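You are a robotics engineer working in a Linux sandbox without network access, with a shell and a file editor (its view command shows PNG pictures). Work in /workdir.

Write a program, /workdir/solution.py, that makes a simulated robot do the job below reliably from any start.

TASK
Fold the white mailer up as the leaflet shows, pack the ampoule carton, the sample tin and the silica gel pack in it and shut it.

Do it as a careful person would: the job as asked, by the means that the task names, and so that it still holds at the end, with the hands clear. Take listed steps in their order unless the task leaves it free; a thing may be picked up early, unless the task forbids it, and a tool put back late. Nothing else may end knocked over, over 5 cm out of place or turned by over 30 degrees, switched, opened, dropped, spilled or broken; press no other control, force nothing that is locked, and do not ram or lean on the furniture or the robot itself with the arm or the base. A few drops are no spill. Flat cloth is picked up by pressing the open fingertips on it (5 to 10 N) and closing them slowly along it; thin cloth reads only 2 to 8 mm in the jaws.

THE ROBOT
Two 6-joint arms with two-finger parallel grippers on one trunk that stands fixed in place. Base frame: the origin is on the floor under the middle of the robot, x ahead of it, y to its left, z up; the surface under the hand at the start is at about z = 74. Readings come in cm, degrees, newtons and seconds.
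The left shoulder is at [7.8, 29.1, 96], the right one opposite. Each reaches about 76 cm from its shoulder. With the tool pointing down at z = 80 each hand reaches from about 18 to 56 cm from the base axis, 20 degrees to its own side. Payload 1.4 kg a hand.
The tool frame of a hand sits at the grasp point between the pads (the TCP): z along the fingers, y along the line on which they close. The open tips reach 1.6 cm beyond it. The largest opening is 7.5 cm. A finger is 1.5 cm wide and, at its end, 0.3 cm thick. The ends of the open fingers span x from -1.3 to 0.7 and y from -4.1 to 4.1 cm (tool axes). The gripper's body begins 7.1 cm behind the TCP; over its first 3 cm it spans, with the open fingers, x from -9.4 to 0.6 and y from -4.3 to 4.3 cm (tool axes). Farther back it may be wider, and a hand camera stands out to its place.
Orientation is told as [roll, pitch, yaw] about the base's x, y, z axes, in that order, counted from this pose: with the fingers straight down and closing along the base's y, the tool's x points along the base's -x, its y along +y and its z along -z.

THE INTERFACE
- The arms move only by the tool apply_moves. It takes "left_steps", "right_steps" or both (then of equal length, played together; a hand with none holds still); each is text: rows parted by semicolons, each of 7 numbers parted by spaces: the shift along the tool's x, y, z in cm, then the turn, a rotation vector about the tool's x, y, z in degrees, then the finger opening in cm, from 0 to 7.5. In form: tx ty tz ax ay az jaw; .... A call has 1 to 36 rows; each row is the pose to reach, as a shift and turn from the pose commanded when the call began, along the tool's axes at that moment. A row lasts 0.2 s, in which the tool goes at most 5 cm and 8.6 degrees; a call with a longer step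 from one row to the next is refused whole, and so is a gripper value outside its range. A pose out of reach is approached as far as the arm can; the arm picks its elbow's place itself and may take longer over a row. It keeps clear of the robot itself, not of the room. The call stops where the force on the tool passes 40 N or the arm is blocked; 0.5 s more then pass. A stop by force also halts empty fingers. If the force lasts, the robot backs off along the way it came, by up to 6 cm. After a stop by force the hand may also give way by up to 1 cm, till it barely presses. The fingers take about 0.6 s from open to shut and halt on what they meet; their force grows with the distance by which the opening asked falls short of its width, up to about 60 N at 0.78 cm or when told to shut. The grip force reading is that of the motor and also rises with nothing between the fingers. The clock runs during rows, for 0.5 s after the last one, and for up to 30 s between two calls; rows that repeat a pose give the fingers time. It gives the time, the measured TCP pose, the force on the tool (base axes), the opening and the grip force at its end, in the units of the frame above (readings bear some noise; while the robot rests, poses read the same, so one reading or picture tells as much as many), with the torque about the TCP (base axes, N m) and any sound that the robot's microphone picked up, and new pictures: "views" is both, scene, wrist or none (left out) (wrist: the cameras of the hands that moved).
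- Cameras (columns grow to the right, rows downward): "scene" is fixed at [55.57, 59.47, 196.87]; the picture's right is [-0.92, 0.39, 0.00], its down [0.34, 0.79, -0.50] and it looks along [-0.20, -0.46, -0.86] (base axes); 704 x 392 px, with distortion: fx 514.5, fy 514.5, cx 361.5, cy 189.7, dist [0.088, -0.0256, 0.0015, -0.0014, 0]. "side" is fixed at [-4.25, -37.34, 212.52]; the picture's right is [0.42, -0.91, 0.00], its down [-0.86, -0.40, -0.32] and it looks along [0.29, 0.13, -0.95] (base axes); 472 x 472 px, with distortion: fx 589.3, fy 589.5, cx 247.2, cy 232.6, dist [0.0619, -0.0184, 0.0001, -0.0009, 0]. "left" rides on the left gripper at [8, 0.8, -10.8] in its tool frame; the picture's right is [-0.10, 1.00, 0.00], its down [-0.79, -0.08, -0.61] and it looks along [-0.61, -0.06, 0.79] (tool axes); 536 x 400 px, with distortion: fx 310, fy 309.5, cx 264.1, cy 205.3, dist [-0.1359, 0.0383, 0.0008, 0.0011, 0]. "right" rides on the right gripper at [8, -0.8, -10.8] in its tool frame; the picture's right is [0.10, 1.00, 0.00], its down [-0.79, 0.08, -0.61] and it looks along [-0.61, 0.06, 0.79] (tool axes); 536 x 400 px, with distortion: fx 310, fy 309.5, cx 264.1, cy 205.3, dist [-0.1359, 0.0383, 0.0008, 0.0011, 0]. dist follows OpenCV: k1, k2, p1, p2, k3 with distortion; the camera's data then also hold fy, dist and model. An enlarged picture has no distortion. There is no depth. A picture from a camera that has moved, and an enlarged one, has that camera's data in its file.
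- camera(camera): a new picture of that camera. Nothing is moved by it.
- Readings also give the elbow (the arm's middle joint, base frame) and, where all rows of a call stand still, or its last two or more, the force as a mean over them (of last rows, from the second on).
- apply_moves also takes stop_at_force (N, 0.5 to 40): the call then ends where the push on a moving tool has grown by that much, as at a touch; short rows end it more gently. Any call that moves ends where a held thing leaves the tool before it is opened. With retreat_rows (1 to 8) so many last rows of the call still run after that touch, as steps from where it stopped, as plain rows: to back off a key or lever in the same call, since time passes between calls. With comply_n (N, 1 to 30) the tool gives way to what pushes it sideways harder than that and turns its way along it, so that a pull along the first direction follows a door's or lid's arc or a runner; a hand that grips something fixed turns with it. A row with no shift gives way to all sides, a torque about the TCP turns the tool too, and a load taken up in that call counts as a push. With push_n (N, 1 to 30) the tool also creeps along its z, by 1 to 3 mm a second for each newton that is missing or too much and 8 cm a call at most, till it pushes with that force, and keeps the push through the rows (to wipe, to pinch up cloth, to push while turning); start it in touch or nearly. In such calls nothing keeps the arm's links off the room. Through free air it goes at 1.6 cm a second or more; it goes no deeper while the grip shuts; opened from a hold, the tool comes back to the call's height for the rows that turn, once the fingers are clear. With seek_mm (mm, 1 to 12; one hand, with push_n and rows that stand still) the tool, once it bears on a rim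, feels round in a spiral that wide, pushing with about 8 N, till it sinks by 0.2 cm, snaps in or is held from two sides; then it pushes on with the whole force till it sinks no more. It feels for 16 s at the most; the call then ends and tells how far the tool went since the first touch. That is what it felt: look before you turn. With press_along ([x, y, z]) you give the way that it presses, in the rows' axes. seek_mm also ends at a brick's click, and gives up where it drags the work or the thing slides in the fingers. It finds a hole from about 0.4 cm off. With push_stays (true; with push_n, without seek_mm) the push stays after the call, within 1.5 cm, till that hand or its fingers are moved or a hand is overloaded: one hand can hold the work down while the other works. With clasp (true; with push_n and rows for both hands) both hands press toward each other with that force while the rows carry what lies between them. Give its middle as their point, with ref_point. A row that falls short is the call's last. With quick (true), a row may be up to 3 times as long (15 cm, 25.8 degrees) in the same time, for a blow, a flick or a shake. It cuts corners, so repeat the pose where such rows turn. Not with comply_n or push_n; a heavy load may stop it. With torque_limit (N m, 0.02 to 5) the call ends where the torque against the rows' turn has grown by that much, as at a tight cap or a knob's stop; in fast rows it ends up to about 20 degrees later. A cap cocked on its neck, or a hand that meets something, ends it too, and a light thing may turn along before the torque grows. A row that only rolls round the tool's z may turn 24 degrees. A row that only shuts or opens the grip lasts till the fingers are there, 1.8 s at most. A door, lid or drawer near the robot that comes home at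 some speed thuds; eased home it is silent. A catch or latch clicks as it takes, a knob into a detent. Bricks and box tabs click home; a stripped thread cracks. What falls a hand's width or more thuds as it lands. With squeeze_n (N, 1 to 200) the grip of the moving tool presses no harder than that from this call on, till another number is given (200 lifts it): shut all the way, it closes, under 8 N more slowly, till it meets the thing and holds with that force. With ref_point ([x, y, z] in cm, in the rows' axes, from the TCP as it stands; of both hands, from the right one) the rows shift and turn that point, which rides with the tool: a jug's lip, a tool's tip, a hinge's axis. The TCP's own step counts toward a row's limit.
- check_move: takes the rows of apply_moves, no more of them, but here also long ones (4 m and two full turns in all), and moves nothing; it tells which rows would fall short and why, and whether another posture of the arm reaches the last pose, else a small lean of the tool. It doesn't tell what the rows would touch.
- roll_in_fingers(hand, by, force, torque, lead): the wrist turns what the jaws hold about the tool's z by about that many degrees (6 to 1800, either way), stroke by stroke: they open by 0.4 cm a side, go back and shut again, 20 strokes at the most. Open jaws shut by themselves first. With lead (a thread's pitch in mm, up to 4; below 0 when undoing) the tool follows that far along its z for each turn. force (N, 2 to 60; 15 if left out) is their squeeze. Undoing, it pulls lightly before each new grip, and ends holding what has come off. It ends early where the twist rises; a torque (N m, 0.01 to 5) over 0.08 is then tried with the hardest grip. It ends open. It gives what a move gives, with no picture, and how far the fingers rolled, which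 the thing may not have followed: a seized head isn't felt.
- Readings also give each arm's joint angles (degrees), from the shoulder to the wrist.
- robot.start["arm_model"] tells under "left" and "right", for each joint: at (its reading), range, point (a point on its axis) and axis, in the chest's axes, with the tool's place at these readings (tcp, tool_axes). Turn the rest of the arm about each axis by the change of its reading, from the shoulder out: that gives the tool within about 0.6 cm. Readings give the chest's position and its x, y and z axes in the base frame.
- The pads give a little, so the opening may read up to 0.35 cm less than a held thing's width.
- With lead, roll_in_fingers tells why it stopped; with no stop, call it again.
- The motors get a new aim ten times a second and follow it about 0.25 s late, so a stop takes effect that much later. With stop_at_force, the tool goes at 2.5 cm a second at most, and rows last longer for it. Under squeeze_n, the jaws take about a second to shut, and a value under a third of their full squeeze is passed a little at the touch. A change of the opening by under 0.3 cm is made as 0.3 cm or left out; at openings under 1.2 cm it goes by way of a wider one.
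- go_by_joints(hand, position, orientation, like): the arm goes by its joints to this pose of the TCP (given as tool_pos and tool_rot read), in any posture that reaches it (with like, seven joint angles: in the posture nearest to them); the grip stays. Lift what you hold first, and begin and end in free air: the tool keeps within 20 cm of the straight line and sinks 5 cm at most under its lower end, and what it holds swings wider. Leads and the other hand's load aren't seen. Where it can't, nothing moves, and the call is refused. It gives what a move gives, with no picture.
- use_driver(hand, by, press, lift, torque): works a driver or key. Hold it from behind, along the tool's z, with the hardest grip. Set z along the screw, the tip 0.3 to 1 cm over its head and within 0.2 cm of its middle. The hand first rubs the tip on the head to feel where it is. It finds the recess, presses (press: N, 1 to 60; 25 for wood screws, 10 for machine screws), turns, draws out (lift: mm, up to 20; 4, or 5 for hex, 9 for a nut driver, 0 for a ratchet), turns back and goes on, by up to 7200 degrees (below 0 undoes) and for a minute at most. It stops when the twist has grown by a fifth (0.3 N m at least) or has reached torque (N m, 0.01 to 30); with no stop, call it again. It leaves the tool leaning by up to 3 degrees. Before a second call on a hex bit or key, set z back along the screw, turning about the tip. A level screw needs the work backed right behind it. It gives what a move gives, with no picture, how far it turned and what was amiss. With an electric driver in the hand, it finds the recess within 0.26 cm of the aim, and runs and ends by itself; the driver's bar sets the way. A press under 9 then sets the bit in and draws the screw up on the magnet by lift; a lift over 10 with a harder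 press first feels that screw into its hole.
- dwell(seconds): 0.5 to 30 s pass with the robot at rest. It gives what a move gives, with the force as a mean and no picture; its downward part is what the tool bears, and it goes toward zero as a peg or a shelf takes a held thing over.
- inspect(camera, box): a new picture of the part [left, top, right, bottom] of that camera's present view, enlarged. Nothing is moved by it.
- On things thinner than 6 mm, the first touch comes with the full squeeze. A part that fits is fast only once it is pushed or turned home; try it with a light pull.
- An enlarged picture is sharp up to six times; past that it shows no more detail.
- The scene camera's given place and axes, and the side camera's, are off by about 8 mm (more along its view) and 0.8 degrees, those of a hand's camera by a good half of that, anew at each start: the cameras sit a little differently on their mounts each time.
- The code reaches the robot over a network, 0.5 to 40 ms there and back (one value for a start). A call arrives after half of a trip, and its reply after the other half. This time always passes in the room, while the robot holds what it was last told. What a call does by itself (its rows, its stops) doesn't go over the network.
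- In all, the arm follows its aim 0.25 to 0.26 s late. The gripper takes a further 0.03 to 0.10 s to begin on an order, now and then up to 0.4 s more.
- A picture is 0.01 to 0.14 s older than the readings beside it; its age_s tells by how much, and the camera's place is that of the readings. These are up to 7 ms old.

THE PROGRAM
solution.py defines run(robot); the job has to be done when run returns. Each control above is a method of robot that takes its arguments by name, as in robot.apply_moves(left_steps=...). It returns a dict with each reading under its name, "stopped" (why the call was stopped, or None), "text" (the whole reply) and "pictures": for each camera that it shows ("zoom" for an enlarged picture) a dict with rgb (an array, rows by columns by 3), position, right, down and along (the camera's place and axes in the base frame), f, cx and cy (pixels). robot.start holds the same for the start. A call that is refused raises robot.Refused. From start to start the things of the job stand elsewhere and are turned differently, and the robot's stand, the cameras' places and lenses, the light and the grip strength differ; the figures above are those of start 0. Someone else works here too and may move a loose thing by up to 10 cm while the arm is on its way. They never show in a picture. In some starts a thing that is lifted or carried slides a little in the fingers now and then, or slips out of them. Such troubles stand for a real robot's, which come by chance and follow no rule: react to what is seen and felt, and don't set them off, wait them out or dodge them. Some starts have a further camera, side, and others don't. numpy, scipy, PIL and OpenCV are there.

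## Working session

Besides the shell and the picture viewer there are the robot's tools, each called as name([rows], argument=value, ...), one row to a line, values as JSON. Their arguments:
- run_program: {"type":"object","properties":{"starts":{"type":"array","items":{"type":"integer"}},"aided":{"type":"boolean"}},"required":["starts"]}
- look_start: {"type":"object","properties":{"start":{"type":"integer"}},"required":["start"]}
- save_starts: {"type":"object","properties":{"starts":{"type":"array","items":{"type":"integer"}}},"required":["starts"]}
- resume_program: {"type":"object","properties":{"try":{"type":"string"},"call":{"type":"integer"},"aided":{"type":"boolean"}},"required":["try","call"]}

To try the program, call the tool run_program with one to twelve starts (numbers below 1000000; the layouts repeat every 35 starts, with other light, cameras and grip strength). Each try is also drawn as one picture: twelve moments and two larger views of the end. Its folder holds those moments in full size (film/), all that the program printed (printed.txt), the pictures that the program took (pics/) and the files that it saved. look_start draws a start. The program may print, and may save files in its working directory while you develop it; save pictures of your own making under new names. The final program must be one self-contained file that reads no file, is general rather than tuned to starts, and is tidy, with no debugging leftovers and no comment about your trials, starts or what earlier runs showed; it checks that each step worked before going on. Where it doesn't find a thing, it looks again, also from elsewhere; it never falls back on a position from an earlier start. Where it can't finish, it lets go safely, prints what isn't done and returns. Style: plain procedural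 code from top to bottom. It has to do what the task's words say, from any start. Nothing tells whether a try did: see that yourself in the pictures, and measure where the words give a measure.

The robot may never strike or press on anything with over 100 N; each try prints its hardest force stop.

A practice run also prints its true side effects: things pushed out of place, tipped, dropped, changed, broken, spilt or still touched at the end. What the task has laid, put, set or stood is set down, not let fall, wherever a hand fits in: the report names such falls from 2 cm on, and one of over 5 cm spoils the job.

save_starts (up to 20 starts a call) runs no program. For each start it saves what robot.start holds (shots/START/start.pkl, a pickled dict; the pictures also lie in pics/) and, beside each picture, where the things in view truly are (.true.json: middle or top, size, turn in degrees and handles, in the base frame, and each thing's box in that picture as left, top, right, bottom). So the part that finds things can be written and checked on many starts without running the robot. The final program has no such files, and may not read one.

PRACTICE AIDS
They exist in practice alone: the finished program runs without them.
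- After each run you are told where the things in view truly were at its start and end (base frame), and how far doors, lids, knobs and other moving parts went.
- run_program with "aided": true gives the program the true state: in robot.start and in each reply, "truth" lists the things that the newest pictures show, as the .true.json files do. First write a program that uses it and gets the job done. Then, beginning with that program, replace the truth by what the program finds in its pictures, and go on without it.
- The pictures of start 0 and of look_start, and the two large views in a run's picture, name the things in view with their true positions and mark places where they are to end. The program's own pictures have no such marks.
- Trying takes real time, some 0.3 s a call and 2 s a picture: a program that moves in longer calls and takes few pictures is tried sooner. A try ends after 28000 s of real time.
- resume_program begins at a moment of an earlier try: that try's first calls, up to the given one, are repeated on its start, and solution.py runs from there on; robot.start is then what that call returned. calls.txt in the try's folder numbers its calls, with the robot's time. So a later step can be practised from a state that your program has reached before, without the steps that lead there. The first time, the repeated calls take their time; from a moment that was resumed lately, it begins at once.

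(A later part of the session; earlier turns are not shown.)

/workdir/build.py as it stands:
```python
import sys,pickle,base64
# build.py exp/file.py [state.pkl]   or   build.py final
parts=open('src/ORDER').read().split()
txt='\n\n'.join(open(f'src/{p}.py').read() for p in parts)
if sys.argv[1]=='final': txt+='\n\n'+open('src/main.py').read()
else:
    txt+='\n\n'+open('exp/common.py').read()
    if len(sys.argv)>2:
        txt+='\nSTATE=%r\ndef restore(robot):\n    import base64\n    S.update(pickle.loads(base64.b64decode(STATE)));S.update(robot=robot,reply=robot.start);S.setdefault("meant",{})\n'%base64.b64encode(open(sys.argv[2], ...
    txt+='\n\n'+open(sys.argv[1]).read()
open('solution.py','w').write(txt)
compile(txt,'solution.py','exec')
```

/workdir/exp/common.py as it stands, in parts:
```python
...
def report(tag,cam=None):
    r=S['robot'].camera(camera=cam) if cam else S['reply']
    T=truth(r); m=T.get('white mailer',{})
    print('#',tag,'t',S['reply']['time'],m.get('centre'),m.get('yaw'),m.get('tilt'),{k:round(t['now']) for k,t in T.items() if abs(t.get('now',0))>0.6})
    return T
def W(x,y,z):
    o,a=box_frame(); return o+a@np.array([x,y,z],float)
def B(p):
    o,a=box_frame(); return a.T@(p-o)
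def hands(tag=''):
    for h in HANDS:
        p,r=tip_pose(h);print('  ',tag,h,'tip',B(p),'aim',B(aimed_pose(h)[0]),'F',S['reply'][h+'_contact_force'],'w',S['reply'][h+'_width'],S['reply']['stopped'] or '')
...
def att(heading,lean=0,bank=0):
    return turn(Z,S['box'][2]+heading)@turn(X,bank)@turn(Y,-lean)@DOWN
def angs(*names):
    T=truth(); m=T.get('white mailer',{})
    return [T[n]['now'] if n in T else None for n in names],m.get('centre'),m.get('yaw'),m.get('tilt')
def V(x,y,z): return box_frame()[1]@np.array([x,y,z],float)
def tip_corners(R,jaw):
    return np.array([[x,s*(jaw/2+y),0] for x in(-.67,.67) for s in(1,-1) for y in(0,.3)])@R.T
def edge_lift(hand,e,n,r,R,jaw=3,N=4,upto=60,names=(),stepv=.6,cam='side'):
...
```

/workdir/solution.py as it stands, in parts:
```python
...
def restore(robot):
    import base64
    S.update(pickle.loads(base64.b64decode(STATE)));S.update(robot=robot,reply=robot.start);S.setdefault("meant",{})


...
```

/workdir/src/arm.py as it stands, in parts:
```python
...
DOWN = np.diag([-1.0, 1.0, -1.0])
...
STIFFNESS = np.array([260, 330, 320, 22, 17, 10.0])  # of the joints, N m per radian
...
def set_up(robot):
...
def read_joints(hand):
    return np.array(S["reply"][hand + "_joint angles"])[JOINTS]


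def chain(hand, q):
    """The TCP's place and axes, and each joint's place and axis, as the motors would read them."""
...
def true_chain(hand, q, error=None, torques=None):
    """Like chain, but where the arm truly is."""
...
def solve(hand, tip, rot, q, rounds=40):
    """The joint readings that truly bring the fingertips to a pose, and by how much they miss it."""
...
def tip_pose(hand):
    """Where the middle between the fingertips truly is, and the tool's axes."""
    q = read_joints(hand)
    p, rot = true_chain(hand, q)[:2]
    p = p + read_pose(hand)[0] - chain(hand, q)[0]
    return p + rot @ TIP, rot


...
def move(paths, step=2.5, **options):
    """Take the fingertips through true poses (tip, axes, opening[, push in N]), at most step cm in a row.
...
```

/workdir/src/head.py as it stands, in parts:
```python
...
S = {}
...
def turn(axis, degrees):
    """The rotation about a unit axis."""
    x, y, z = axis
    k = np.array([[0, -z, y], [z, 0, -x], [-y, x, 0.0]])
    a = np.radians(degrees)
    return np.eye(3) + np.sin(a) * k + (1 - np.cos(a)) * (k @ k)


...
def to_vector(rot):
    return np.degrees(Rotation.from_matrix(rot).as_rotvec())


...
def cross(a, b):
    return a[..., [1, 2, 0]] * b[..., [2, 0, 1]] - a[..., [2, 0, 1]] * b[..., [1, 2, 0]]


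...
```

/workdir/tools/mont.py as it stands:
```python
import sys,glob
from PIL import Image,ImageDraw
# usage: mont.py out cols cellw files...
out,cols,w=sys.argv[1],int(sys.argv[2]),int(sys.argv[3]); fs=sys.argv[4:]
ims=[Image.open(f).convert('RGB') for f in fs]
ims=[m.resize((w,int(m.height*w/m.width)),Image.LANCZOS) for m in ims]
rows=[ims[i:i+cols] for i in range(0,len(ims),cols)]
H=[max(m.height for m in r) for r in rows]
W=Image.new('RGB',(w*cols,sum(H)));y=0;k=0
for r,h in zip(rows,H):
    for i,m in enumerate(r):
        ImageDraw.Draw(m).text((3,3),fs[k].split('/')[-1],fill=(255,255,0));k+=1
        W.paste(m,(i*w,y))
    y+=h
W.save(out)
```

```bash
cd /workdir && cat > exp/e6.py <<'EOF'
def run(robot):
    restore(robot)
    move({'left':[(W(-3,0,10),att(10,35),0),(W(-3,0,1),att(10,35),0),(W(-3,0,-0.1),att(10,35),0,-5*Z)]},step=1.5);hands()
    edge_lift('right',(4,-12.42),V(0,1,0),6.5,att(180,20,-10),names=('front wall',))
    robot.dwell(seconds=10);report('later','side')
    move({'right':[(W(10,-14,10),att(180,5,-10),3)]})
    edge_lift('right',(22.92,0),V(-1,0,0),6.9,att(90,0,10),names=('right outer wall','right wall top','right inner wall'),upto=75)
    robot.dwell(seconds=10);report('later','side')
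EOF
python3 build.py exp/e6.py runs/010_start5/s1.pkl
```

```text
(no output)
```

resume_program(try="runs/010_start5", call=14, aided=true)

```text
start 5: the program ran to its end; ended at 88 s after 29 calls; force stops 1, the hardest at 40 N; side effects: sp box is still touched; picture: runs/018_start5/film.png
truly, at the start (base frame, cm): white mailer middle [35.9, -1.4, 74.1], turned -77.0 degrees; ampoule carton middle [27.2, 26.9, 74.8], turned 8.0 degrees; white mailer inside top [36.3, -1.3, 74.3], turned -77.0 degrees; sample tin middle [35.2, 38.1, 74.8], turned -43.0 degrees; silica gel pack middle [27.6, -31.3, 74.8], turned 17.0 degrees; white mailer left inner wall middle [31.5, 17.9, 74.1], turned to 0.0 degrees (shut 90.0, open 0.0); white mailer left wall top middle [32.3, 14.4, 74.1], turned to 0.0 degrees (shut 90.0, open 0.0); white mailer front wall middle [27.0, -3.4, 74.1], turned to 0.0 degrees (shut 90.0, open 0.0); white mailer left back ear middle [42.1, 12.0, 74.1], turned to 0.0 degrees (shut 90.0, open 0.0); white mailer right front ear middle [29.7, -14.7, 74.1], turned to -0.0 degrees (shut 90.0, open 0.0); white mailer left outer wall middle [33.1, 10.9, 74.1], turned to -0.0 degrees (shut 90.0, open 0.0); white mailer left front ear middle [24.5, 8.0, 74.1], turned to -0.0 degrees (shut 90.0, open 0.0); white mailer right outer wall middle [38.7, -13.6, 74.1], turned to -0.0 degrees (shut 90.0, open 0.0); white mailer left lid wing middle [51.3, 13.0, 74.1], turned to 0.0 degrees (shut 90.0, open 0.0); white mailer right wall top middle [39.5, -17.1, 74.1], turned to 0.0 degrees (shut 90.0, open 0.0); white mailer back wall middle [44.8, 0.7, 74.1], turned to -0.0 degrees (shut 90.0, open 0.0)
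truly, at the end (base frame, cm): white mailer middle [36.8, -0.9, 74.1], turned -75.0 degrees; ampoule carton middle [27.2, 26.9, 74.8], turned 8.0 degrees; white mailer inside top [37.2, -0.8, 74.3], turned -75.0 degrees; sample tin middle [35.2, 38.1, 74.8], turned -43.0 degrees; silica gel pack middle [27.6, -31.3, 74.8], turned 17.0 degrees; white mailer left outer wall middle [33.5, 11.2, 74.1], turned to 0.0 degrees (shut 90.0, open 0.0); white mailer front wall middle [28.0, -3.3, 74.2], turned to 0.1 degrees (shut 90.0, open 0.0); white mailer back wall middle [45.7, 1.5, 74.1], turned to 0.0 degrees (shut 90.0, open 0.0); white mailer left front ear middle [25.1, 7.9, 74.2], turned to 0.0 degrees (shut 90.0, open 0.0); white mailer right inner wall middle [42.0, -19.9, 74.2], turned to 0.1 degrees (shut 90.0, open 0.0); white mailer right wall top middle [41.1, -16.5, 74.2], turned to -0.1 degrees (shut 90.0, open 0.0); white mailer left wall top middle [32.5, 14.7, 74.2], turned to 0.0 degrees (shut 90.0, open 0.0); white mailer left back ear middle [42.5, 12.7, 74.2], turned to 0.0 degrees (shut 90.0, open 0.0); white mailer right outer wall middle [40.1, -13.1, 74.2], turned to 0.4 degrees (shut 90.0, open 0.0); white mailer right front ear middle [31.2, -14.5, 74.2], turned to -0.0 degrees (shut 90.0, open 0.0); white mailer left inner wall middle [31.6, 18.1, 74.2], turned to -0.0 degrees (shut 90.0, open 0.0)
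truly, parts that move: white mailer left inner wall turns from 90 (shut) to 0 (open) degrees: 0 at the start, 0 to 0 on the way, -0 at the end; white mailer left wall top turns from 90 (shut) to 0 (open) degrees: 0 at the start, 0 to 0 on the way, 0 at the end; white mailer front wall turns from 90 (shut) to 0 (open) degrees: 0 at the start, 0 to 0.1 on the way, 0.1 at the end; white mailer left back ear turns from 90 (shut) to 0 (open) degrees: 0 at the start, 0 to 0 on the way, 0 at the end; white mailer right front ear turns from 90 (shut) to 0 (open) degrees: -0 at the start, -0 to -0 on the way, -0 at the end; white mailer left outer wall turns from 90 (shut) to 0 (open) degrees: -0 at the start, -0 to -0 on the way, 0 at the end; white mailer left front ear turns from 90 (shut) to 0 (open) degrees: -0 at the start, -0 to -0 on the way, 0 at the end; white mailer right outer wall turns from 90 (shut) to 0 (open) degrees: -0 at the start, -0 to 7 on the way, 0.4 at the end
!! stopped in row 10 (left hand): the force on the tool passed its limit at 40 N (the readings are from after the stop); the commanded pose is now the measured one []
    left tip [-3.09 -0.11  0.54] aim [-3.09 -0.11  0.54] F [0.1, 0.2, 1.7] w 0.0 stopped in row 10 (left hand): the force on the tool passed its limit at 40 N (the readings are from after the stop); the commanded pose is now the measured one
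    right tip [  6.04 -14.03  10.09] aim [  6. -14.  10.] F [-0.2, -0.7, 0.3] w 0.0 stopped in row 10 (left hand): the force on the tool passed its limit at 40 N (the readings are from after the stop); the commanded pose is now the measured one
z0 -0.04 [0.5, -0.5, 1.5]
# at edge t 39.7 [36.8, -1.3, 74.2] -75.0 0 {}
   0 1.9458040729101518 0.6382693362292002 [-0.7, -0.4, -0.2]
   6 1.36 0.40 [0.6, -0.5, -1.9] ([0.0], [36.8, -1.3, 74.1], -75.0, 0)
   15 1.27 0.31 [0.8, -0.2, -0.8] ([0.0], [36.8, -1.3, 74.1], -75.0, 0)
   30 1.14 0.27 [0.6, 0.8, -0.6] ([0.0], [36.8, -1.3, 74.1], -75.0, 0)
   45 0.97 0.27 [-1.2, -0.2, -0.9] ([0.0], [36.8, -1.3, 74.1], -75.0, 0)
   60 0.64 0.37 [-1.0, -2.6, 1.0] ([0.0], [36.8, -1.3, 74.1], -75.0, 0)
# free t 47.2 [36.8, -1.3, 74.1] -75.0 0 {}
# later t 47.2 [36.8, -1.3, 74.1] -75.0 0 {}
z0 0.15 [0.3, 0.1, 0.9]
# at edge t 66.3 [36.8, -1.0, 74.1] -75.0 0 {}
   0 -0.0037317173127256 -0.01678476764180914 [0.8, -5.0, 0.2]
   6 -0.06 -0.07 [0.5, -1.1, -1.6] ([2.0, 0.9, 0.7], [36.8, -0.9, 74.1], -75.0, 0)
   15 -0.09 -0.12 [1.4, -3.0, -1.4] ([3.8, 3.4, 3.1], [36.8, -0.9, 74.1], -75.0, 0)
   30 -0.33 -0.06 [2.5, -2.5, 0.2] ([7.0, 7.8, 7.4], [36.8, -0.9, 74.1], -75.0, 0)
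   45 0.51 0.05 [1.8, 0.5, -1.0] ([0.4, -0.1, 0.1], [36.8, -0.9, 74.1], -75.0, 0)
   60 0.29 -0.07 [0.6, -0.2, -0.9] ([0.4, -0.1, 0.1], [36.8, -0.9, 74.1], -75.0, 0)
   75 0.19 -0.07 [0.7, 0.5, -0.3] ([0.4, -0.1, 0.1], [36.8, -0.9, 74.1], -75.0, 0)
# free t 77.2 [36.8, -0.9, 74.1] -75.0 0 {}
# later t 77.2 [36.8, -0.9, 74.1] -75.0 0 {}
```

```bash
cd /workdir && cat >> exp/common.py <<'EOF'
def hold(hand,x,y,R,depth=.5,z=.28):
    move({hand:[(W(x,y,z+4),R,0),(W(x,y,z+.9),R,0)]},step=1.5)
    move({hand:[(W(x,y,z-depth),R,0)]},step=.3)
    print('hold',B(tip_pose(hand)[0]),S['reply'][hand+'_contact_force'])
def edge_lift2(hand,e,n,r,R,jaw=3,over=2,upto=60,names=(),stepv=.6,cam='side',steps=(6,12,20,30,45,60,75),free=True):
    C=tip_corners(R,jaw);low=C[C[:,2]<C[:,2].min()+.3];off=-Z*C[:,2].min()-n*(low@n).max()
    p=W(*e,0)+off
    move({hand:[(p-.8*n+4*Z,R,jaw),(p-.8*n+1*Z,R,jaw)]});move({hand:[(p-.8*n-.2*Z,R,jaw)]},step=.3)
    z0=tip_pose(hand)[0][2]-p[2];print('z0 %.2f'%z0,S['reply'][hand+'_contact_force']);p=p+z0*Z
    move({hand:[(p-.8*n-.05*Z,R,jaw),(p+over*n+.0*Z,R,jaw)]},step=.4);report('at edge',cam)
    def at(a):
        a=np.radians(a);return (p+(r*(1-np.cos(a))+over*np.cos(a))*n+r*np.sin(a)*Z,R,jaw)
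    d=tip_pose(hand)[0]-p
    print('   0','%.2f %.2f'%(n@d,d[2]),S['reply'][hand+'_contact_force'])
    a0=0
    for a1 in [a for a in steps if a<=upto]:
        move({hand:[at(a) for a in np.linspace(a0,a1,3)[1:]]},step=stepv);a0=a1
        d=tip_pose(hand)[0]-p
        print('  ',a1,'%.2f %.2f'%(n@d,d[2]),S['reply'][hand+'_contact_force'],angs(*names))
    q=at(a0)[0]
    if free: move({hand:[(q+1.5*Z-n,R,jaw),(q+3*Z-3*n,R,jaw)]},step=1);report('free',cam)
    return p
EOF
cat > exp/e6.py <<'EOF'
def run(robot):
    restore(robot)
    hold('left',-3,0,att(10,35))
    edge_lift2('right',(4,-12.42),V(0,1,0),6.5,att(180,20,-12),names=('front wall',))
    robot.dwell(seconds=10);report('later','side')
    move({'right':[(W(10,-14,10),att(180,5,-10),3)]})
    edge_lift2('right',(22.92,0),V(-1,0,0),8,att(90,0,12),over=2.5,names=('right outer wall','right wall top','right inner wall'),upto=75)
    robot.dwell(seconds=10);report('later','side')
EOF
python3 build.py exp/e6.py runs/010_start5/s1.pkl
```

```text
(no output)
```

resume_program(try="runs/010_start5", call=14, aided=true)

```text
start 5: the program ran to its end; ended at 89 s after 32 calls; force stops 0; side effects: sp box is still touched; picture: runs/019_start5/film.png
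truly, at the start (base frame, cm): white mailer middle [35.9, -1.4, 74.1], turned -77.0 degrees; ampoule carton middle [27.2, 26.9, 74.8], turned 8.0 degrees; white mailer inside top [36.3, -1.3, 74.3], turned -77.0 degrees; sample tin middle [35.2, 38.1, 74.8], turned -43.0 degrees; silica gel pack middle [27.6, -31.3, 74.8], turned 17.0 degrees; white mailer left inner wall middle [31.5, 17.9, 74.1], turned to 0.0 degrees (shut 90.0, open 0.0); white mailer left wall top middle [32.3, 14.4, 74.1], turned to 0.0 degrees (shut 90.0, open 0.0); white mailer front wall middle [27.0, -3.4, 74.1], turned to 0.0 degrees (shut 90.0, open 0.0); white mailer left back ear middle [42.1, 12.0, 74.1], turned to 0.0 degrees (shut 90.0, open 0.0); white mailer right front ear middle [29.7, -14.7, 74.1], turned to -0.0 degrees (shut 90.0, open 0.0); white mailer left outer wall middle [33.1, 10.9, 74.1], turned to -0.0 degrees (shut 90.0, open 0.0); white mailer left front ear middle [24.5, 8.0, 74.1], turned to -0.0 degrees (shut 90.0, open 0.0); white mailer right outer wall middle [38.7, -13.6, 74.1], turned to -0.0 degrees (shut 90.0, open 0.0); white mailer left lid wing middle [51.3, 13.0, 74.1], turned to 0.0 degrees (shut 90.0, open 0.0); white mailer right wall top middle [39.5, -17.1, 74.1], turned to 0.0 degrees (shut 90.0, open 0.0); white mailer back wall middle [44.8, 0.7, 74.1], turned to -0.0 degrees (shut 90.0, open 0.0)
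truly, at the end (base frame, cm): white mailer middle [36.6, -2.0, 74.1], turned -76.0 degrees; ampoule carton middle [27.2, 26.9, 74.8], turned 8.0 degrees; white mailer inside top [37.0, -1.9, 74.3], turned -76.0 degrees; sample tin middle [35.2, 38.1, 74.8], turned -43.0 degrees; silica gel pack middle [27.6, -31.3, 74.8], turned 17.0 degrees; white mailer left outer wall middle [33.6, 10.2, 74.1], turned to 0.0 degrees (shut 90.0, open 0.0); white mailer front wall middle [27.8, -4.2, 74.1], turned to 0.0 degrees (shut 90.0, open 0.0); white mailer back wall middle [45.5, 0.2, 74.1], turned to 0.0 degrees (shut 90.0, open 0.0); white mailer right inner wall middle [41.3, -20.9, 75.4], turned to 21.0 degrees (shut 90.0, open 0.0); white mailer left front ear middle [25.1, 7.1, 74.2], turned to 0.0 degrees (shut 90.0, open 0.0); white mailer left back ear middle [42.5, 11.5, 74.2], turned to 0.0 degrees (shut 90.0, open 0.0); white mailer left wall top middle [32.7, 13.7, 74.2], turned to -0.0 degrees (shut 90.0, open 0.0); white mailer right wall top middle [40.5, -17.7, 74.2], turned to 1.2 degrees (shut 90.0, open 0.0); white mailer right outer wall middle [39.7, -14.2, 74.2], turned to 0.0 degrees (shut 90.0, open 0.0); white mailer left inner wall middle [31.8, 17.1, 74.2], turned to -0.0 degrees (shut 90.0, open 0.0); white mailer right front ear middle [30.7, -15.5, 74.2], turned to 0.0 degrees (shut 90.0, open 0.0)
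truly, parts that move: white mailer left inner wall turns from 90 (shut) to 0 (open) degrees: 0 at the start, 0 to 0 on the way, -0 at the end; white mailer left wall top turns from 90 (shut) to 0 (open) degrees: 0 at the start, 0 to 0 on the way, -0 at the end; white mailer front wall turns from 90 (shut) to 0 (open) degrees: 0 at the start, 0 to 0.1 on the way, 0 at the end; white mailer left back ear turns from 90 (shut) to 0 (open) degrees: 0 at the start, 0 to 0 on the way, 0 at the end; white mailer right front ear turns from 90 (shut) to 0 (open) degrees: -0 at the start, -0 to -0 on the way, 0 at the end; white mailer left outer wall turns from 90 (shut) to 0 (open) degrees: -0 at the start, -0 to -0 on the way, 0 at the end; white mailer left front ear turns from 90 (shut) to 0 (open) degrees: -0 at the start, -0 to -0 on the way, 0 at the end; white mailer right outer wall turns from 90 (shut) to 0 (open) degrees: -0 at the start, -0 to 1.9 on the way, 0 at the end
hold [-2.57  0.23  0.37] [-4.2, 4.7, 15.2]
z0 -0.07 [-1.2, -1.6, 8.4]
# at edge t 40.8 [36.3, -1.9, 74.1] -77.0 0 {}
   0 -0.50 -0.20 [-8.1, -3.7, 19.7]
   6 0.75 0.24 [-0.9, -1.3, 0.0] ([0.0], [36.6, -2.0, 74.1], -76.0, 0)
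   12 1.97 1.17 [0.1, 0.3, -2.3] ([0.0], [36.6, -2.0, 74.1], -76.0, 0)
   20 2.22 2.23 [-0.1, 0.6, 0.0] ([0.0], [36.6, -2.0, 74.1], -76.0, 0)
   30 2.52 3.19 [0.4, 0.4, -1.0] ([0.0], [36.6, -2.0, 74.1], -76.0, 0)
   45 3.32 4.45 [-0.3, 0.8, -0.3] ([0.0], [36.6, -2.0, 74.1], -76.0, 0)
   60 4.30 5.48 [0.0, 0.9, -0.6] ([0.0], [36.6, -2.0, 74.1], -76.0, 0)
# free t 49.0 [36.6, -2.0, 74.1] -76.0 0 {}
# later t 49.0 [36.6, -2.0, 74.1] -76.0 0 {}
z0 0.04 [-3.2, 0.4, 2.2]
# at edge t 68.4 [36.6, -2.0, 74.1] -76.0 0 {}
   0 -0.32 -0.26 [4.8, -9.1, 3.4]
   6 -0.32 0.25 [2.1, -10.4, -1.4] ([1.9, -0.0, -0.0], [36.6, -2.0, 74.1], -76.0, 0)
   12 -0.19 1.15 [1.3, -9.1, 0.3] ([0.2, 5.8, 5.7], [36.6, -2.0, 74.1], -76.0, 0)
   20 0.10 2.27 [1.5, -7.9, 1.2] ([-0.0, 10.9, 11.1], [36.6, -2.0, 74.1], -76.0, 0)
   30 0.70 3.53 [1.1, -7.3, 2.3] ([-0.0, 15.8, 18.2], [36.6, -2.0, 74.1], -76.0, 0)
   45 2.58 5.51 [-1.0, -4.5, 3.0] ([-0.0, 16.2, 43.7], [36.6, -2.0, 74.1], -76.0, 0)
   60 5.06 6.72 [-0.1, -0.1, -1.5] ([0.0, 1.2, 21.0], [36.6, -2.0, 74.1], -76.0, 0)
   75 6.36 7.51 [0.5, 0.2, -0.9] ([0.0, 1.2, 21.0], [36.6, -2.0, 74.1], -76.0, 0)
# free t 78.2 [36.6, -2.0, 74.1] -76.0 0 {'right inner wall': 21, 'right wall top': 1}
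# later t 78.2 [36.6, -2.0, 74.1] -76.0 0 {'right inner wall': 21, 'right wall top': 1}
```

```bash
cd /workdir
cat > tools/env.py <<'EOF'
import sys,pickle
sys.path.insert(0,'/workdir')
parts=open('/workdir/src/ORDER').read().split()
exec('\n\n'.join(open(f'/workdir/src/{p}.py').read() for p in parts)+'\n'+open('/workdir/exp/common.py').read())
def load(path='/workdir/runs/010_start5/s1.pkl'):
    S.update(pickle.load(open(path,'rb')))
EOF
cat > tmp/c.py <<'EOF'
exec(open('/workdir/tools/env.py').read());load()
def comp(hand,tip,R):
    q,miss=solve(hand,tip,R,S['arm'][hand]['at'].copy(),100)
    p,rot,pts,ax=true_chain(hand,q);J=cross(ax,(tip-pts)/100)
    return 100*J.T@np.diag(1/STIFFNESS)@J,q,miss
for nm,e,n,hd,sb in(('front',(4,-12.42),V(0,1,0),180,-1),('front0',(4,-12.42),V(0,1,0),0,1),('right',(22.92,0),V(-1,0,0),90,1)):
  for lean in(-10,0,10,20,30):
    for bank in(3,12):
        C,q,m=comp('right',W(*e,0),att(hd,lean,sb*bank));d=C@n
        t=cross(n,Z)
        print(nm,lean,bank,'Cnn %.2f Cnz %.3f Czz %.3f Cnt %.2f  vert/lat when z fixed %.2f'%(d@n,d[2],C[2,2],d@t,d[2]/C[2,2]),q.round(),round(m,2))
EOF
python3 tmp/c.py
```

```text
front -10 3 Cnn 0.30 Cnz 0.027 Czz 0.060 Cnt -0.07  vert/lat when z fixed 0.46 [ 58.  36. 115.  37.  98. -47.] 0.0
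front -10 12 Cnn 0.27 Cnz 0.060 Czz 0.066 Cnt -0.07  vert/lat when z fixed 0.91 [ 61.  33. 122.  28. 104. -43.] 0.0
front 0 3 Cnn 0.32 Cnz 0.041 Czz 0.040 Cnt -0.07  vert/lat when z fixed 1.01 [ 54.  30. 124.  28.  90. -51.] 0.0
front 0 12 Cnn 0.29 Cnz 0.078 Czz 0.050 Cnt -0.08  vert/lat when z fixed 1.54 [ 58.  27. 131.  17.  97. -48.] 0.01
front 10 3 Cnn 0.35 Cnz 0.056 Czz 0.035 Cnt -0.07  vert/lat when z fixed 1.61 [ 50.  25. 131.  19.  82. -55.] 0.01
front 10 12 Cnn 0.32 Cnz 0.096 Czz 0.049 Cnt -0.07  vert/lat when z fixed 1.96 [ 53.  22. 139.   7.  89. -53.] 0.0
front 20 3 Cnn 0.37 Cnz 0.068 Czz 0.042 Cnt -0.06  vert/lat when z fixed 1.64 [ 44.  22. 137.  11.  73. -60.] 0.0
front 20 12 Cnn 0.34 Cnz 0.111 Czz 0.060 Cnt -0.06  vert/lat when z fixed 1.86 [ 48.  19. 146.  -2.  79. -58.] 0.0
front 30 3 Cnn 0.37 Cnz 0.073 Czz 0.057 Cnt -0.04  vert/lat when z fixed 1.28 [ 38.  21. 142.   3.  63. -64.] 0.0
front 30 12 Cnn 0.36 Cnz 0.117 Czz 0.078 Cnt -0.04  vert/lat when z fixed 1.50 [ 41.  18. 151. -11.  68. -63.] 0.0
front0 -10 3 Cnn 0.37 Cnz 0.059 Czz 0.066 Cnt -0.04  vert/lat when z fixed 0.90 [ 34.  23. 141.  13.  80. 109.] 0.0
front0 -10 12 Cnn 0.36 Cnz 0.102 Czz 0.081 Cnt -0.03  vert/lat when z fixed 1.26 [ 37.  19. 150.  -1.  84. 111.] 0.0
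front0 0 3 Cnn 0.37 Cnz 0.056 Czz 0.045 Cnt -0.06  vert/lat when z fixed 1.25 [ 41.  23. 137.  22.  90. 115.] 0.0
front0 0 12 Cnn 0.36 Cnz 0.101 Czz 0.059 Cnt -0.06  vert/lat when z fixed 1.71 [ 44.  19. 145.   9.  95. 117.] 0.28
front0 10 3 Cnn 0.36 Cnz 0.044 Czz 0.033 Cnt -0.07  vert/lat when z fixed 1.33 [ 46.  25. 130.  31.  98. 117.] 1.59
front0 10 12 Cnn 0.34 Cnz 0.089 Czz 0.045 Cnt -0.07  vert/lat when z fixed 1.99 [ 50.  21. 139.  20. 104. 117.] 2.84
front0 20 3 Cnn 0.35 Cnz 0.030 Czz 0.035 Cnt -0.07  vert/lat when z fixed 0.84 [ 51.  30. 123.  41. 106. 117.] 3.93
front0 20 12 Cnn 0.33 Cnz 0.072 Czz 0.043 Cnt -0.08  vert/lat when z fixed 1.68 [ 55.  26. 131.  32. 111. 117.] 5.55
front0 30 3 Cnn 0.33 Cnz 0.015 Czz 0.051 Cnt -0.07  vert/lat when z fixed 0.29 [ 55.  36. 114.  53. 112. 117.] 6.39
front0 30 12 Cnn 0.31 Cnz 0.053 Czz 0.054 Cnt -0.07  vert/lat when z fixed 0.98 [ 59.  33. 122.  45. 117. 117.] 8.4
right -10 3 Cnn 0.27 Cnz 0.009 Czz 0.078 Cnt -0.01  vert/lat when z fixed 0.12 [ 9. 56. 77. 61. 86. -7.] 0.0
right -10 12 Cnn 0.26 Cnz 0.039 Czz 0.087 Cnt -0.01  vert/lat when z fixed 0.45 [  6.  58.  75.  63.  78. -12.] 0.0
right 0 3 Cnn 0.27 Cnz 0.008 Czz 0.055 Cnt -0.01  vert/lat when z fixed 0.15 [ 9. 46. 93. 44. 85. -7.] 0.01
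right 0 12 Cnn 0.26 Cnz 0.039 Czz 0.063 Cnt -0.02  vert/lat when z fixed 0.61 [  5.  48.  92.  46.  76. -11.] 0.0
right 10 3 Cnn 0.27 Cnz 0.007 Czz 0.050 Cnt -0.01  vert/lat when z fixed 0.13 [  8.  38. 108.  28.  85.  -6.] 0.0
right 10 12 Cnn 0.26 Cnz 0.036 Czz 0.057 Cnt -0.03  vert/lat when z fixed 0.62 [  4.  40. 106.  29.  75.  -9.] 0.0
right 20 3 Cnn 0.27 Cnz 0.004 Czz 0.063 Cnt -0.02  vert/lat when z fixed 0.06 [  8.  32. 121.  11.  84.  -6.] 0.0
right 20 12 Cnn 0.27 Cnz 0.029 Czz 0.068 Cnt -0.04  vert/lat when z fixed 0.43 [  3.  33. 120.  12.  74.  -8.] 0.0
right 30 3 Cnn 0.27 Cnz 0.000 Czz 0.092 Cnt -0.02  vert/lat when z fixed 0.00 [  8.  28. 133.  -7.  83.  -6.] 0.0
right 30 12 Cnn 0.27 Cnz 0.021 Czz 0.094 Cnt -0.05  vert/lat when z fixed 0.22 [  3.  29. 132.  -6.  73.  -5.] 0.0
```

```bash
cd /workdir && tail -3 runs/019_start5/calls.txt | cut -c1-200 && cat > exp/e7.py <<'EOF'
def run(robot):
    restore(robot)
    hold('left',-3,0,att(10,35))
    N=('right outer wall','right wall top','right inner wall')
    edge_lift2('right',(23.3,0),V(-1,0,0),8,att(90,0,12),over=2.5,names=N,upto=45,steps=(12,45))
    R=att(90,0,40)
    def arc(a,r): a=np.radians(a);return W(9.7+r*np.cos(a)+.3*np.sin(a),0,.15+r*np.sin(a)-.3*np.cos(a))
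    move({'right':[(W(26,0,8),R,0),(W(25,0,.6),R,0),(W(21.8,0,.6),R,0)]},step=1.5);report('under','side')
    def go(a0,a1,f):
        move({'right':[(arc(a,f(a)),R,0) for a in np.linspace(a0,a1,int(abs(a1-a0)/5)+2)]},step=1)
        print(a1,B(tip_pose('right')[0]),S['reply']['right_contact_force'],angs(*N))
    f=lambda a:np.interp(a,[0,20,60],[12,11.5,10])
    go(5,20,f);go(20,40,f);go(40,60,f);go(60,10,f);report('free','side')
    f=lambda a:np.interp(a,[0,20,60],[10,8,5.3])
    go(10,60,f);go(60,90,f);report('90','side');go(90,30,f);report('free','side')
    robot.dwell(seconds=20);report('later','side')
    go(30,120,f);report('120','side');go(120,45,f);report('free','side')
    go(45,140,f);report('140','side');go(140,60,f);report('free','side')
    robot.dwell(seconds=20);report('later','side')
EOF
python3 build.py exp/e7.py runs/010_start5/s1.pkl
```

```text
44 78.3 s camera
45 88.8 s dwell
46 88.8 s camera
```

resume_program(try="runs/010_start5", call=14, aided=true)

```text
start 5: the program ran to its end; ended at 127 s after 34 calls; force stops 0; side effects: sp box is still touched; picture: runs/020_start5/film.png
truly, at the start (base frame, cm): white mailer middle [35.9, -1.4, 74.1], turned -77.0 degrees; ampoule carton middle [27.2, 26.9, 74.8], turned 8.0 degrees; white mailer inside top [36.3, -1.3, 74.3], turned -77.0 degrees; sample tin middle [35.2, 38.1, 74.8], turned -43.0 degrees; silica gel pack middle [27.6, -31.3, 74.8], turned 17.0 degrees; white mailer left inner wall middle [31.5, 17.9, 74.1], turned to 0.0 degrees (shut 90.0, open 0.0); white mailer left wall top middle [32.3, 14.4, 74.1], turned to 0.0 degrees (shut 90.0, open 0.0); white mailer front wall middle [27.0, -3.4, 74.1], turned to 0.0 degrees (shut 90.0, open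 0.0); white mailer left back ear middle [42.1, 12.0, 74.1], turned to 0.0 degrees (shut 90.0, open 0.0); white mailer right front ear middle [29.7, -14.7, 74.1], turned to -0.0 degrees (shut 90.0, open 0.0); white mailer left outer wall middle [33.1, 10.9, 74.1], turned to -0.0 degrees (shut 90.0, open 0.0); white mailer left front ear middle [24.5, 8.0, 74.1], turned to -0.0 degrees (shut 90.0, open 0.0); white mailer right outer wall middle [38.7, -13.6, 74.1], turned to -0.0 degrees (shut 90.0, open 0.0); white mailer left lid wing middle [51.3, 13.0, 74.1], turned to 0.0 degrees (shut 90.0, open 0.0); white mailer right wall top middle [39.5, -17.1, 74.1], turned to 0.0 degrees (shut 90.0, open 0.0); white mailer back wall middle [44.8, 0.7, 74.1], turned to -0.0 degrees (shut 90.0, open 0.0)
truly, at the end (base frame, cm): white mailer middle [36.4, -2.0, 74.1], turned -77.0 degrees; ampoule carton middle [27.2, 26.9, 74.8], turned 8.0 degrees; white mailer inside top [36.8, -1.9, 74.3], turned -77.0 degrees; sample tin middle [35.2, 38.1, 74.8], turned -43.0 degrees; silica gel pack middle [27.6, -31.3, 74.8], turned 17.0 degrees; white mailer right wall top middle [38.9, -13.3, 80.6], turned to 15.6 degrees (shut 90.0, open 0.0); white mailer right outer wall middle [38.7, -12.2, 77.2], turned to 70.3 degrees (shut 90.0, open 0.0); white mailer right inner wall middle [38.9, -13.3, 84.1], turned to 4.3 degrees (shut 90.0, open 0.0); white mailer left outer wall middle [33.6, 10.3, 74.2], turned to 0.0 degrees (shut 90.0, open 0.0); white mailer front wall middle [27.5, -4.0, 74.2], turned to 0.1 degrees (shut 90.0, open 0.0); white mailer back wall middle [45.3, 0.0, 74.1], turned to 0.0 degrees (shut 90.0, open 0.0); white mailer right front ear middle [30.2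, -15.4, 74.2], turned to -0.0 degrees (shut 90.0, open 0.0); white mailer right back ear middle [47.8, -11.3, 74.2], turned to 0.0 degrees (shut 90.0, open 0.0); white mailer left front ear middle [25.0, 7.3, 74.2], turned to 0.0 degrees (shut 90.0, open 0.0); white mailer left back ear middle [42.6, 11.3, 74.2], turned to 0.0 degrees (shut 90.0, open 0.0); white mailer left wall top middle [32.8, 13.8, 74.2], turned to -0.0 degrees (shut 90.0, open 0.0)
truly, parts that move: white mailer left inner wall turns from 90 (shut) to 0 (open) degrees: 0 at the start, 0 to 0 on the way, -0 at the end; white mailer left wall top turns from 90 (shut) to 0 (open) degrees: 0 at the start, 0 to 0 on the way, -0 at the end; white mailer front wall turns from 90 (shut) to 0 (open) degrees: 0 at the start, 0 to 0.1 on the way, 0.1 at the end; white mailer left back ear turns from 90 (shut) to 0 (open) degrees: 0 at the start, 0 to 0 on the way, 0 at the end; white mailer right front ear turns from 90 (shut) to 0 (open) degrees: -0 at the start, -0 to -0 on the way, -0 at the end; white mailer left outer wall turns from 90 (shut) to 0 (open) degrees: -0 at the start, -0 to -0 on the way, 0 at the end; white mailer left front ear turns from 90 (shut) to 0 (open) degrees: -0 at the start, -0 to -0 on the way, 0 at the end; white mailer right outer wall turns from 90 (shut) to 0 (open) degrees: -0 at the start, -0 to 138 on the way, 70.3 at the end
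hold [-2.57  0.23  0.37] [-4.2, 4.7, 15.2]
z0 0.08 [-2.4, 1.1, 1.4]
# at edge t 42.9 [36.3, -1.9, 74.1] -77.0 0 {}
   0 0.19 -0.26 [4.4, -8.5, 3.0]
   12 0.27 1.21 [1.1, -8.7, -1.2] ([2.3, 3.7, 3.6], [36.3, -1.9, 74.1], -77.0, 0)
   45 2.74 5.40 [1.3, -4.3, 0.2] ([-0.0, 36.5, 17.6], [36.3, -1.9, 74.1], -77.0, 0)
# free t 48.0 [36.3, -1.9, 74.1] -77.0 0 {'right inner wall': 2, 'right wall top': 12}
# under t 51.3 [36.3, -1.9, 74.1] -77.0 0 {'right inner wall': 2, 'right wall top': 9}
20 [21.2  -0.09  3.4 ] [2.8, -3.2, 0.0] ([1.8, 28.8, 12.1], [36.3, -1.9, 74.1], -77.0, 0)
40 [18.64 -0.05  6.44] [2.4, -2.8, -0.7] ([16.3, 35.6, 15.0], [36.3, -1.9, 74.1], -77.0, 0)
60 [15.44 -0.02  8.34] [-0.2, -0.8, 0.6] ([40.5, 34.3, 13.5], [36.3, -1.9, 74.1], -77.0, 0)
10 [21.2   0.03  2.1 ] [-1.7, 0.0, 1.6] ([16.6, 16.1, 4.7], [36.3, -1.9, 74.1], -77.0, 0)
# free t 59.3 [36.3, -1.9, 74.1] -77.0 0 {'right inner wall': 5, 'right wall top': 16, 'right outer wall': 17}
60 [13.12 -0.07  4.3 ] [2.5, -2.8, -1.2] ([57.2, 15.2, 4.2], [36.3, -1.9, 74.1], -77.0, 0)
90 [10.46 -0.05  5.04] [1.2, -1.0, -0.9] ([87.1, 15.2, 4.1], [36.3, -1.9, 74.1], -77.0, 0)
# 90 t 64.9 [36.3, -1.9, 74.1] -77.0 0 {'right wall top': 15, 'right outer wall': 87, 'right inner wall': 4}
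30 [16.19  0.03  3.59] [-2.0, -0.4, 0.7] ([41.1, 15.2, 4.1], [36.3, -1.9, 74.1], -77.0, 0)
# free t 68.3 [36.3, -1.9, 74.1] -77.0 0 {'right wall top': 15, 'right inner wall': 4, 'right outer wall': 41}
# later t 68.3 [36.3, -2.0, 74.1] -77.0 0 {'right wall top': 15, 'right inner wall': 4, 'right outer wall': 41}
120 [ 7.63 -0.04  4.8 ] [1.0, -1.0, 0.3] ([118.8, 15.6, 4.3], [36.3, -2.0, 74.1], -77.0, 0)
# 120 t 93.5 [36.3, -2.0, 74.1] -77.0 0 {'right wall top': 16, 'right outer wall': 119, 'right inner wall': 4}
45 [14.52 -0.01  4.37] [0.0, 0.5, 1.0] ([58.9, 15.6, 4.3], [36.3, -2.0, 74.1], -77.0, 0)
# free t 97.5 [36.3, -2.0, 74.1] -77.0 0 {'right wall top': 16, 'right inner wall': 4, 'right outer wall': 59}
140 [ 6.02 -0.01  3.84] [-1.2, -1.2, 1.7] ([138.0, 15.6, 4.3], [36.4, -2.0, 74.1], -77.0, 0)
# 140 t 102.3 [36.4, -2.0, 74.1] -77.0 0 {'right wall top': 16, 'right outer wall': 138, 'right inner wall': 4}
60 [12.51  0.05  4.72] [-2.1, 0.3, 1.0] ([70.3, 15.6, 4.3], [36.4, -2.0, 74.1], -77.0, 0)
# free t 106.5 [36.4, -2.0, 74.1] -77.0 0 {'right wall top': 16, 'right outer wall': 70, 'right inner wall': 4}
# later t 106.5 [36.4, -2.0, 74.1] -77.0 0 {'right wall top': 16, 'right outer wall': 70, 'right inner wall': 4}
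```

```bash
cd /workdir
cat > exp/k1.py <<'EOF'
def run(robot):
    set_up(robot);rng=np.random.default_rng(1);out=[]
    def A(s):
        return turn(Z,-s*rng.uniform(-10,100))@turn(X,s*rng.uniform(-55,25))@turn(Y,-rng.uniform(-10,50))@DOWN
    t0=time.time();shown=0
    while len(out)<500:
        c=np.array([rng.uniform(30,40),0,rng.uniform(78,86)]);d=np.array([rng.uniform(-7,7),0,rng.uniform(-6,6)])
        P={};ok=True
        for h,s in(('left',1),('right',-1)):
            R=A(s);ps=[c+s*d+s*Y*y for y in np.linspace(14,0,36)];q=read_joints(h);qs=[]
            for p in ps:
                for _ in range(30):
                    now,nr,pts,ax=chain(h,q);miss=np.r_[p-now,np.radians(20*to_vector(R@nr.T))]
                    if np.linalg.norm(miss)<.02:break
                    J=np.vstack([cross(ax,now-pts).T,20*ax.T]);st=np.degrees(np.linalg.solve(J.T@J+.5*np.eye(6),J.T@miss))
                    L=S['arm'][h]['limits'];q=np.clip(q+st*min(1,25/abs(st).max()),L[:,0]+3,L[:,1]-3)
                else: ok=False;break
                qs.append(q)
            if not ok:break
            P[h]=(ps,R,np.array(qs),rng.choice([0,7.5]))
        if not ok:continue
        steps={}
        for h,(ps,R,qs,jaw) in P.items():
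            p0,r0=S['aim'][h]
            steps[h+'_steps']=';'.join(' '.join('%.3f'%v for v in(*(r0.T@(p-p0)),*to_vector(r0.T@R),jaw)) for p in ps)
        try: t=robot.check_move(**steps)['text']
        except robot.Refused as e: t='REFUSED '+str(e)
        out.append((P,t))
    pickle.dump((S['arm'],out),open('k1.pkl','wb'))
    print(time.time()-t0)
EOF
python3 build.py exp/k1.py
```

```text
(no output)
```

run_program(starts=[5], aided=true)

```text
start 5: the program ran to its end; ended at 42 s after 500 calls; force stops 0; side effects: none; picture: runs/021_start5/film.png
truly, at the start (base frame, cm): white mailer middle [35.9, -1.4, 74.1], turned -77.0 degrees; ampoule carton middle [27.2, 26.9, 74.8], turned 8.0 degrees; white mailer inside top [36.3, -1.3, 74.3], turned -77.0 degrees; sample tin middle [35.2, 38.1, 74.8], turned -43.0 degrees; silica gel pack middle [27.6, -31.3, 74.8], turned 17.0 degrees; white mailer left inner wall middle [31.5, 17.9, 74.1], turned to 0.0 degrees (shut 90.0, open 0.0); white mailer left wall top middle [32.3, 14.4, 74.1], turned to 0.0 degrees (shut 90.0, open 0.0); white mailer front wall middle [27.0, -3.4, 74.1], turned to 0.0 degrees (shut 90.0, open 0.0); white mailer left back ear middle [42.1, 12.0, 74.1], turned to 0.0 degrees (shut 90.0, open 0.0); white mailer right front ear middle [29.7, -14.7, 74.1], turned to -0.0 degrees (shut 90.0, open 0.0); white mailer left outer wall middle [33.1, 10.9, 74.1], turned to -0.0 degrees (shut 90.0, open 0.0); white mailer left front ear middle [24.5, 8.0, 74.1], turned to -0.0 degrees (shut 90.0, open 0.0); white mailer right outer wall middle [38.7, -13.6, 74.1], turned to -0.0 degrees (shut 90.0, open 0.0); white mailer left lid wing middle [51.3, 13.0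, 74.1], turned to 0.0 degrees (shut 90.0, open 0.0); white mailer right wall top middle [39.5, -17.1, 74.1], turned to 0.0 degrees (shut 90.0, open 0.0); white mailer back wall middle [44.8, 0.7, 74.1], turned to -0.0 degrees (shut 90.0, open 0.0)
truly, at the end (base frame, cm): white mailer middle [35.9, -1.4, 74.1], turned -77.0 degrees; ampoule carton middle [27.2, 26.9, 74.8], turned 8.0 degrees; white mailer inside top [36.3, -1.3, 74.3], turned -77.0 degrees; sample tin middle [35.2, 38.1, 74.8], turned -43.0 degrees; silica gel pack middle [27.6, -31.3, 74.8], turned 17.0 degrees; white mailer left inner wall middle [31.5, 17.9, 74.1], turned to 0.0 degrees (shut 90.0, open 0.0); white mailer left wall top middle [32.3, 14.4, 74.1], turned to 0.0 degrees (shut 90.0, open 0.0); white mailer front wall middle [27.0, -3.4, 74.1], turned to 0.0 degrees (shut 90.0, open 0.0); white mailer left back ear middle [42.1, 12.0, 74.1], turned to 0.0 degrees (shut 90.0, open 0.0); white mailer left outer wall middle [33.1, 10.9, 74.1], turned to -0.0 degrees (shut 90.0, open 0.0); white mailer right front ear middle [29.7, -14.7, 74.1], turned to -0.0 degrees (shut 90.0, open 0.0); white mailer left front ear middle [24.5, 8.0, 74.1], turned to -0.0 degrees (shut 90.0, open 0.0); white mailer right outer wall middle [38.7, -13.6, 74.1], turned to -0.0 degrees (shut 90.0, open 0.0); white mailer left lid wing middle [51.3, 13.0, 74.1], turned to 0.0 degrees (shut 90.0, open 0.0); white mailer right wall top middle [39.5, -17.1, 74.1], turned to 0.0 degrees (shut 90.0, open 0.0); white mailer back wall middle [44.8, 0.7, 74.1], turned to -0.0 degrees (shut 90.0, open 0.0)
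truly, parts that move: white mailer left inner wall turns from 90 (shut) to 0 (open) degrees: 0 at the start, 0 to 0 on the way, 0 at the end; white mailer left wall top turns from 90 (shut) to 0 (open) degrees: 0 at the start, 0 to 0 on the way, 0 at the end; white mailer front wall turns from 90 (shut) to 0 (open) degrees: 0 at the start, 0 to 0 on the way, 0 at the end; white mailer left back ear turns from 90 (shut) to 0 (open) degrees: 0 at the start, 0 to 0 on the way, 0 at the end; white mailer right front ear turns from 90 (shut) to 0 (open) degrees: -0 at the start, -0 to -0 on the way, -0 at the end; white mailer left outer wall turns from 90 (shut) to 0 (open) degrees: -0 at the start, -0 to -0 on the way, -0 at the end; white mailer left front ear turns from 90 (shut) to 0 (open) degrees: -0 at the start, -0 to -0 on the way, -0 at the end; white mailer right outer wall turns from 90 (shut) to 0 (open) degrees: -0 at the start, -0 to -0 on the way, -0 at the end
103.01309895515442
```

```bash
cd /workdir && cat > tmp/k.py <<'EOF'
exec(open('/workdir/tools/env.py').read());import re,collections
S['arm'],out=pickle.load(open('/workdir/runs/021_start5/k1.pkl','rb'))
for P,t in out[:3]:print(t[:700],'\n--')
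print(collections.Counter(m for P,t in out for m in set(re.findall(r'row \d+: ([a-zA-Z\' ]+)',t))))
EOF
python3 tmp/k.py; python3 tools/mont.py tmp/m.png 3 520 $(ls runs/020_start5/film/* | sed -n '4p;7p;10p')
```

```text
every row is in reach 
--
every row is in reach 
--
every row is in reach 
--
Counter({'the arm would meet the other arm': 78, "the arm would meet the robot's body": 32})
```

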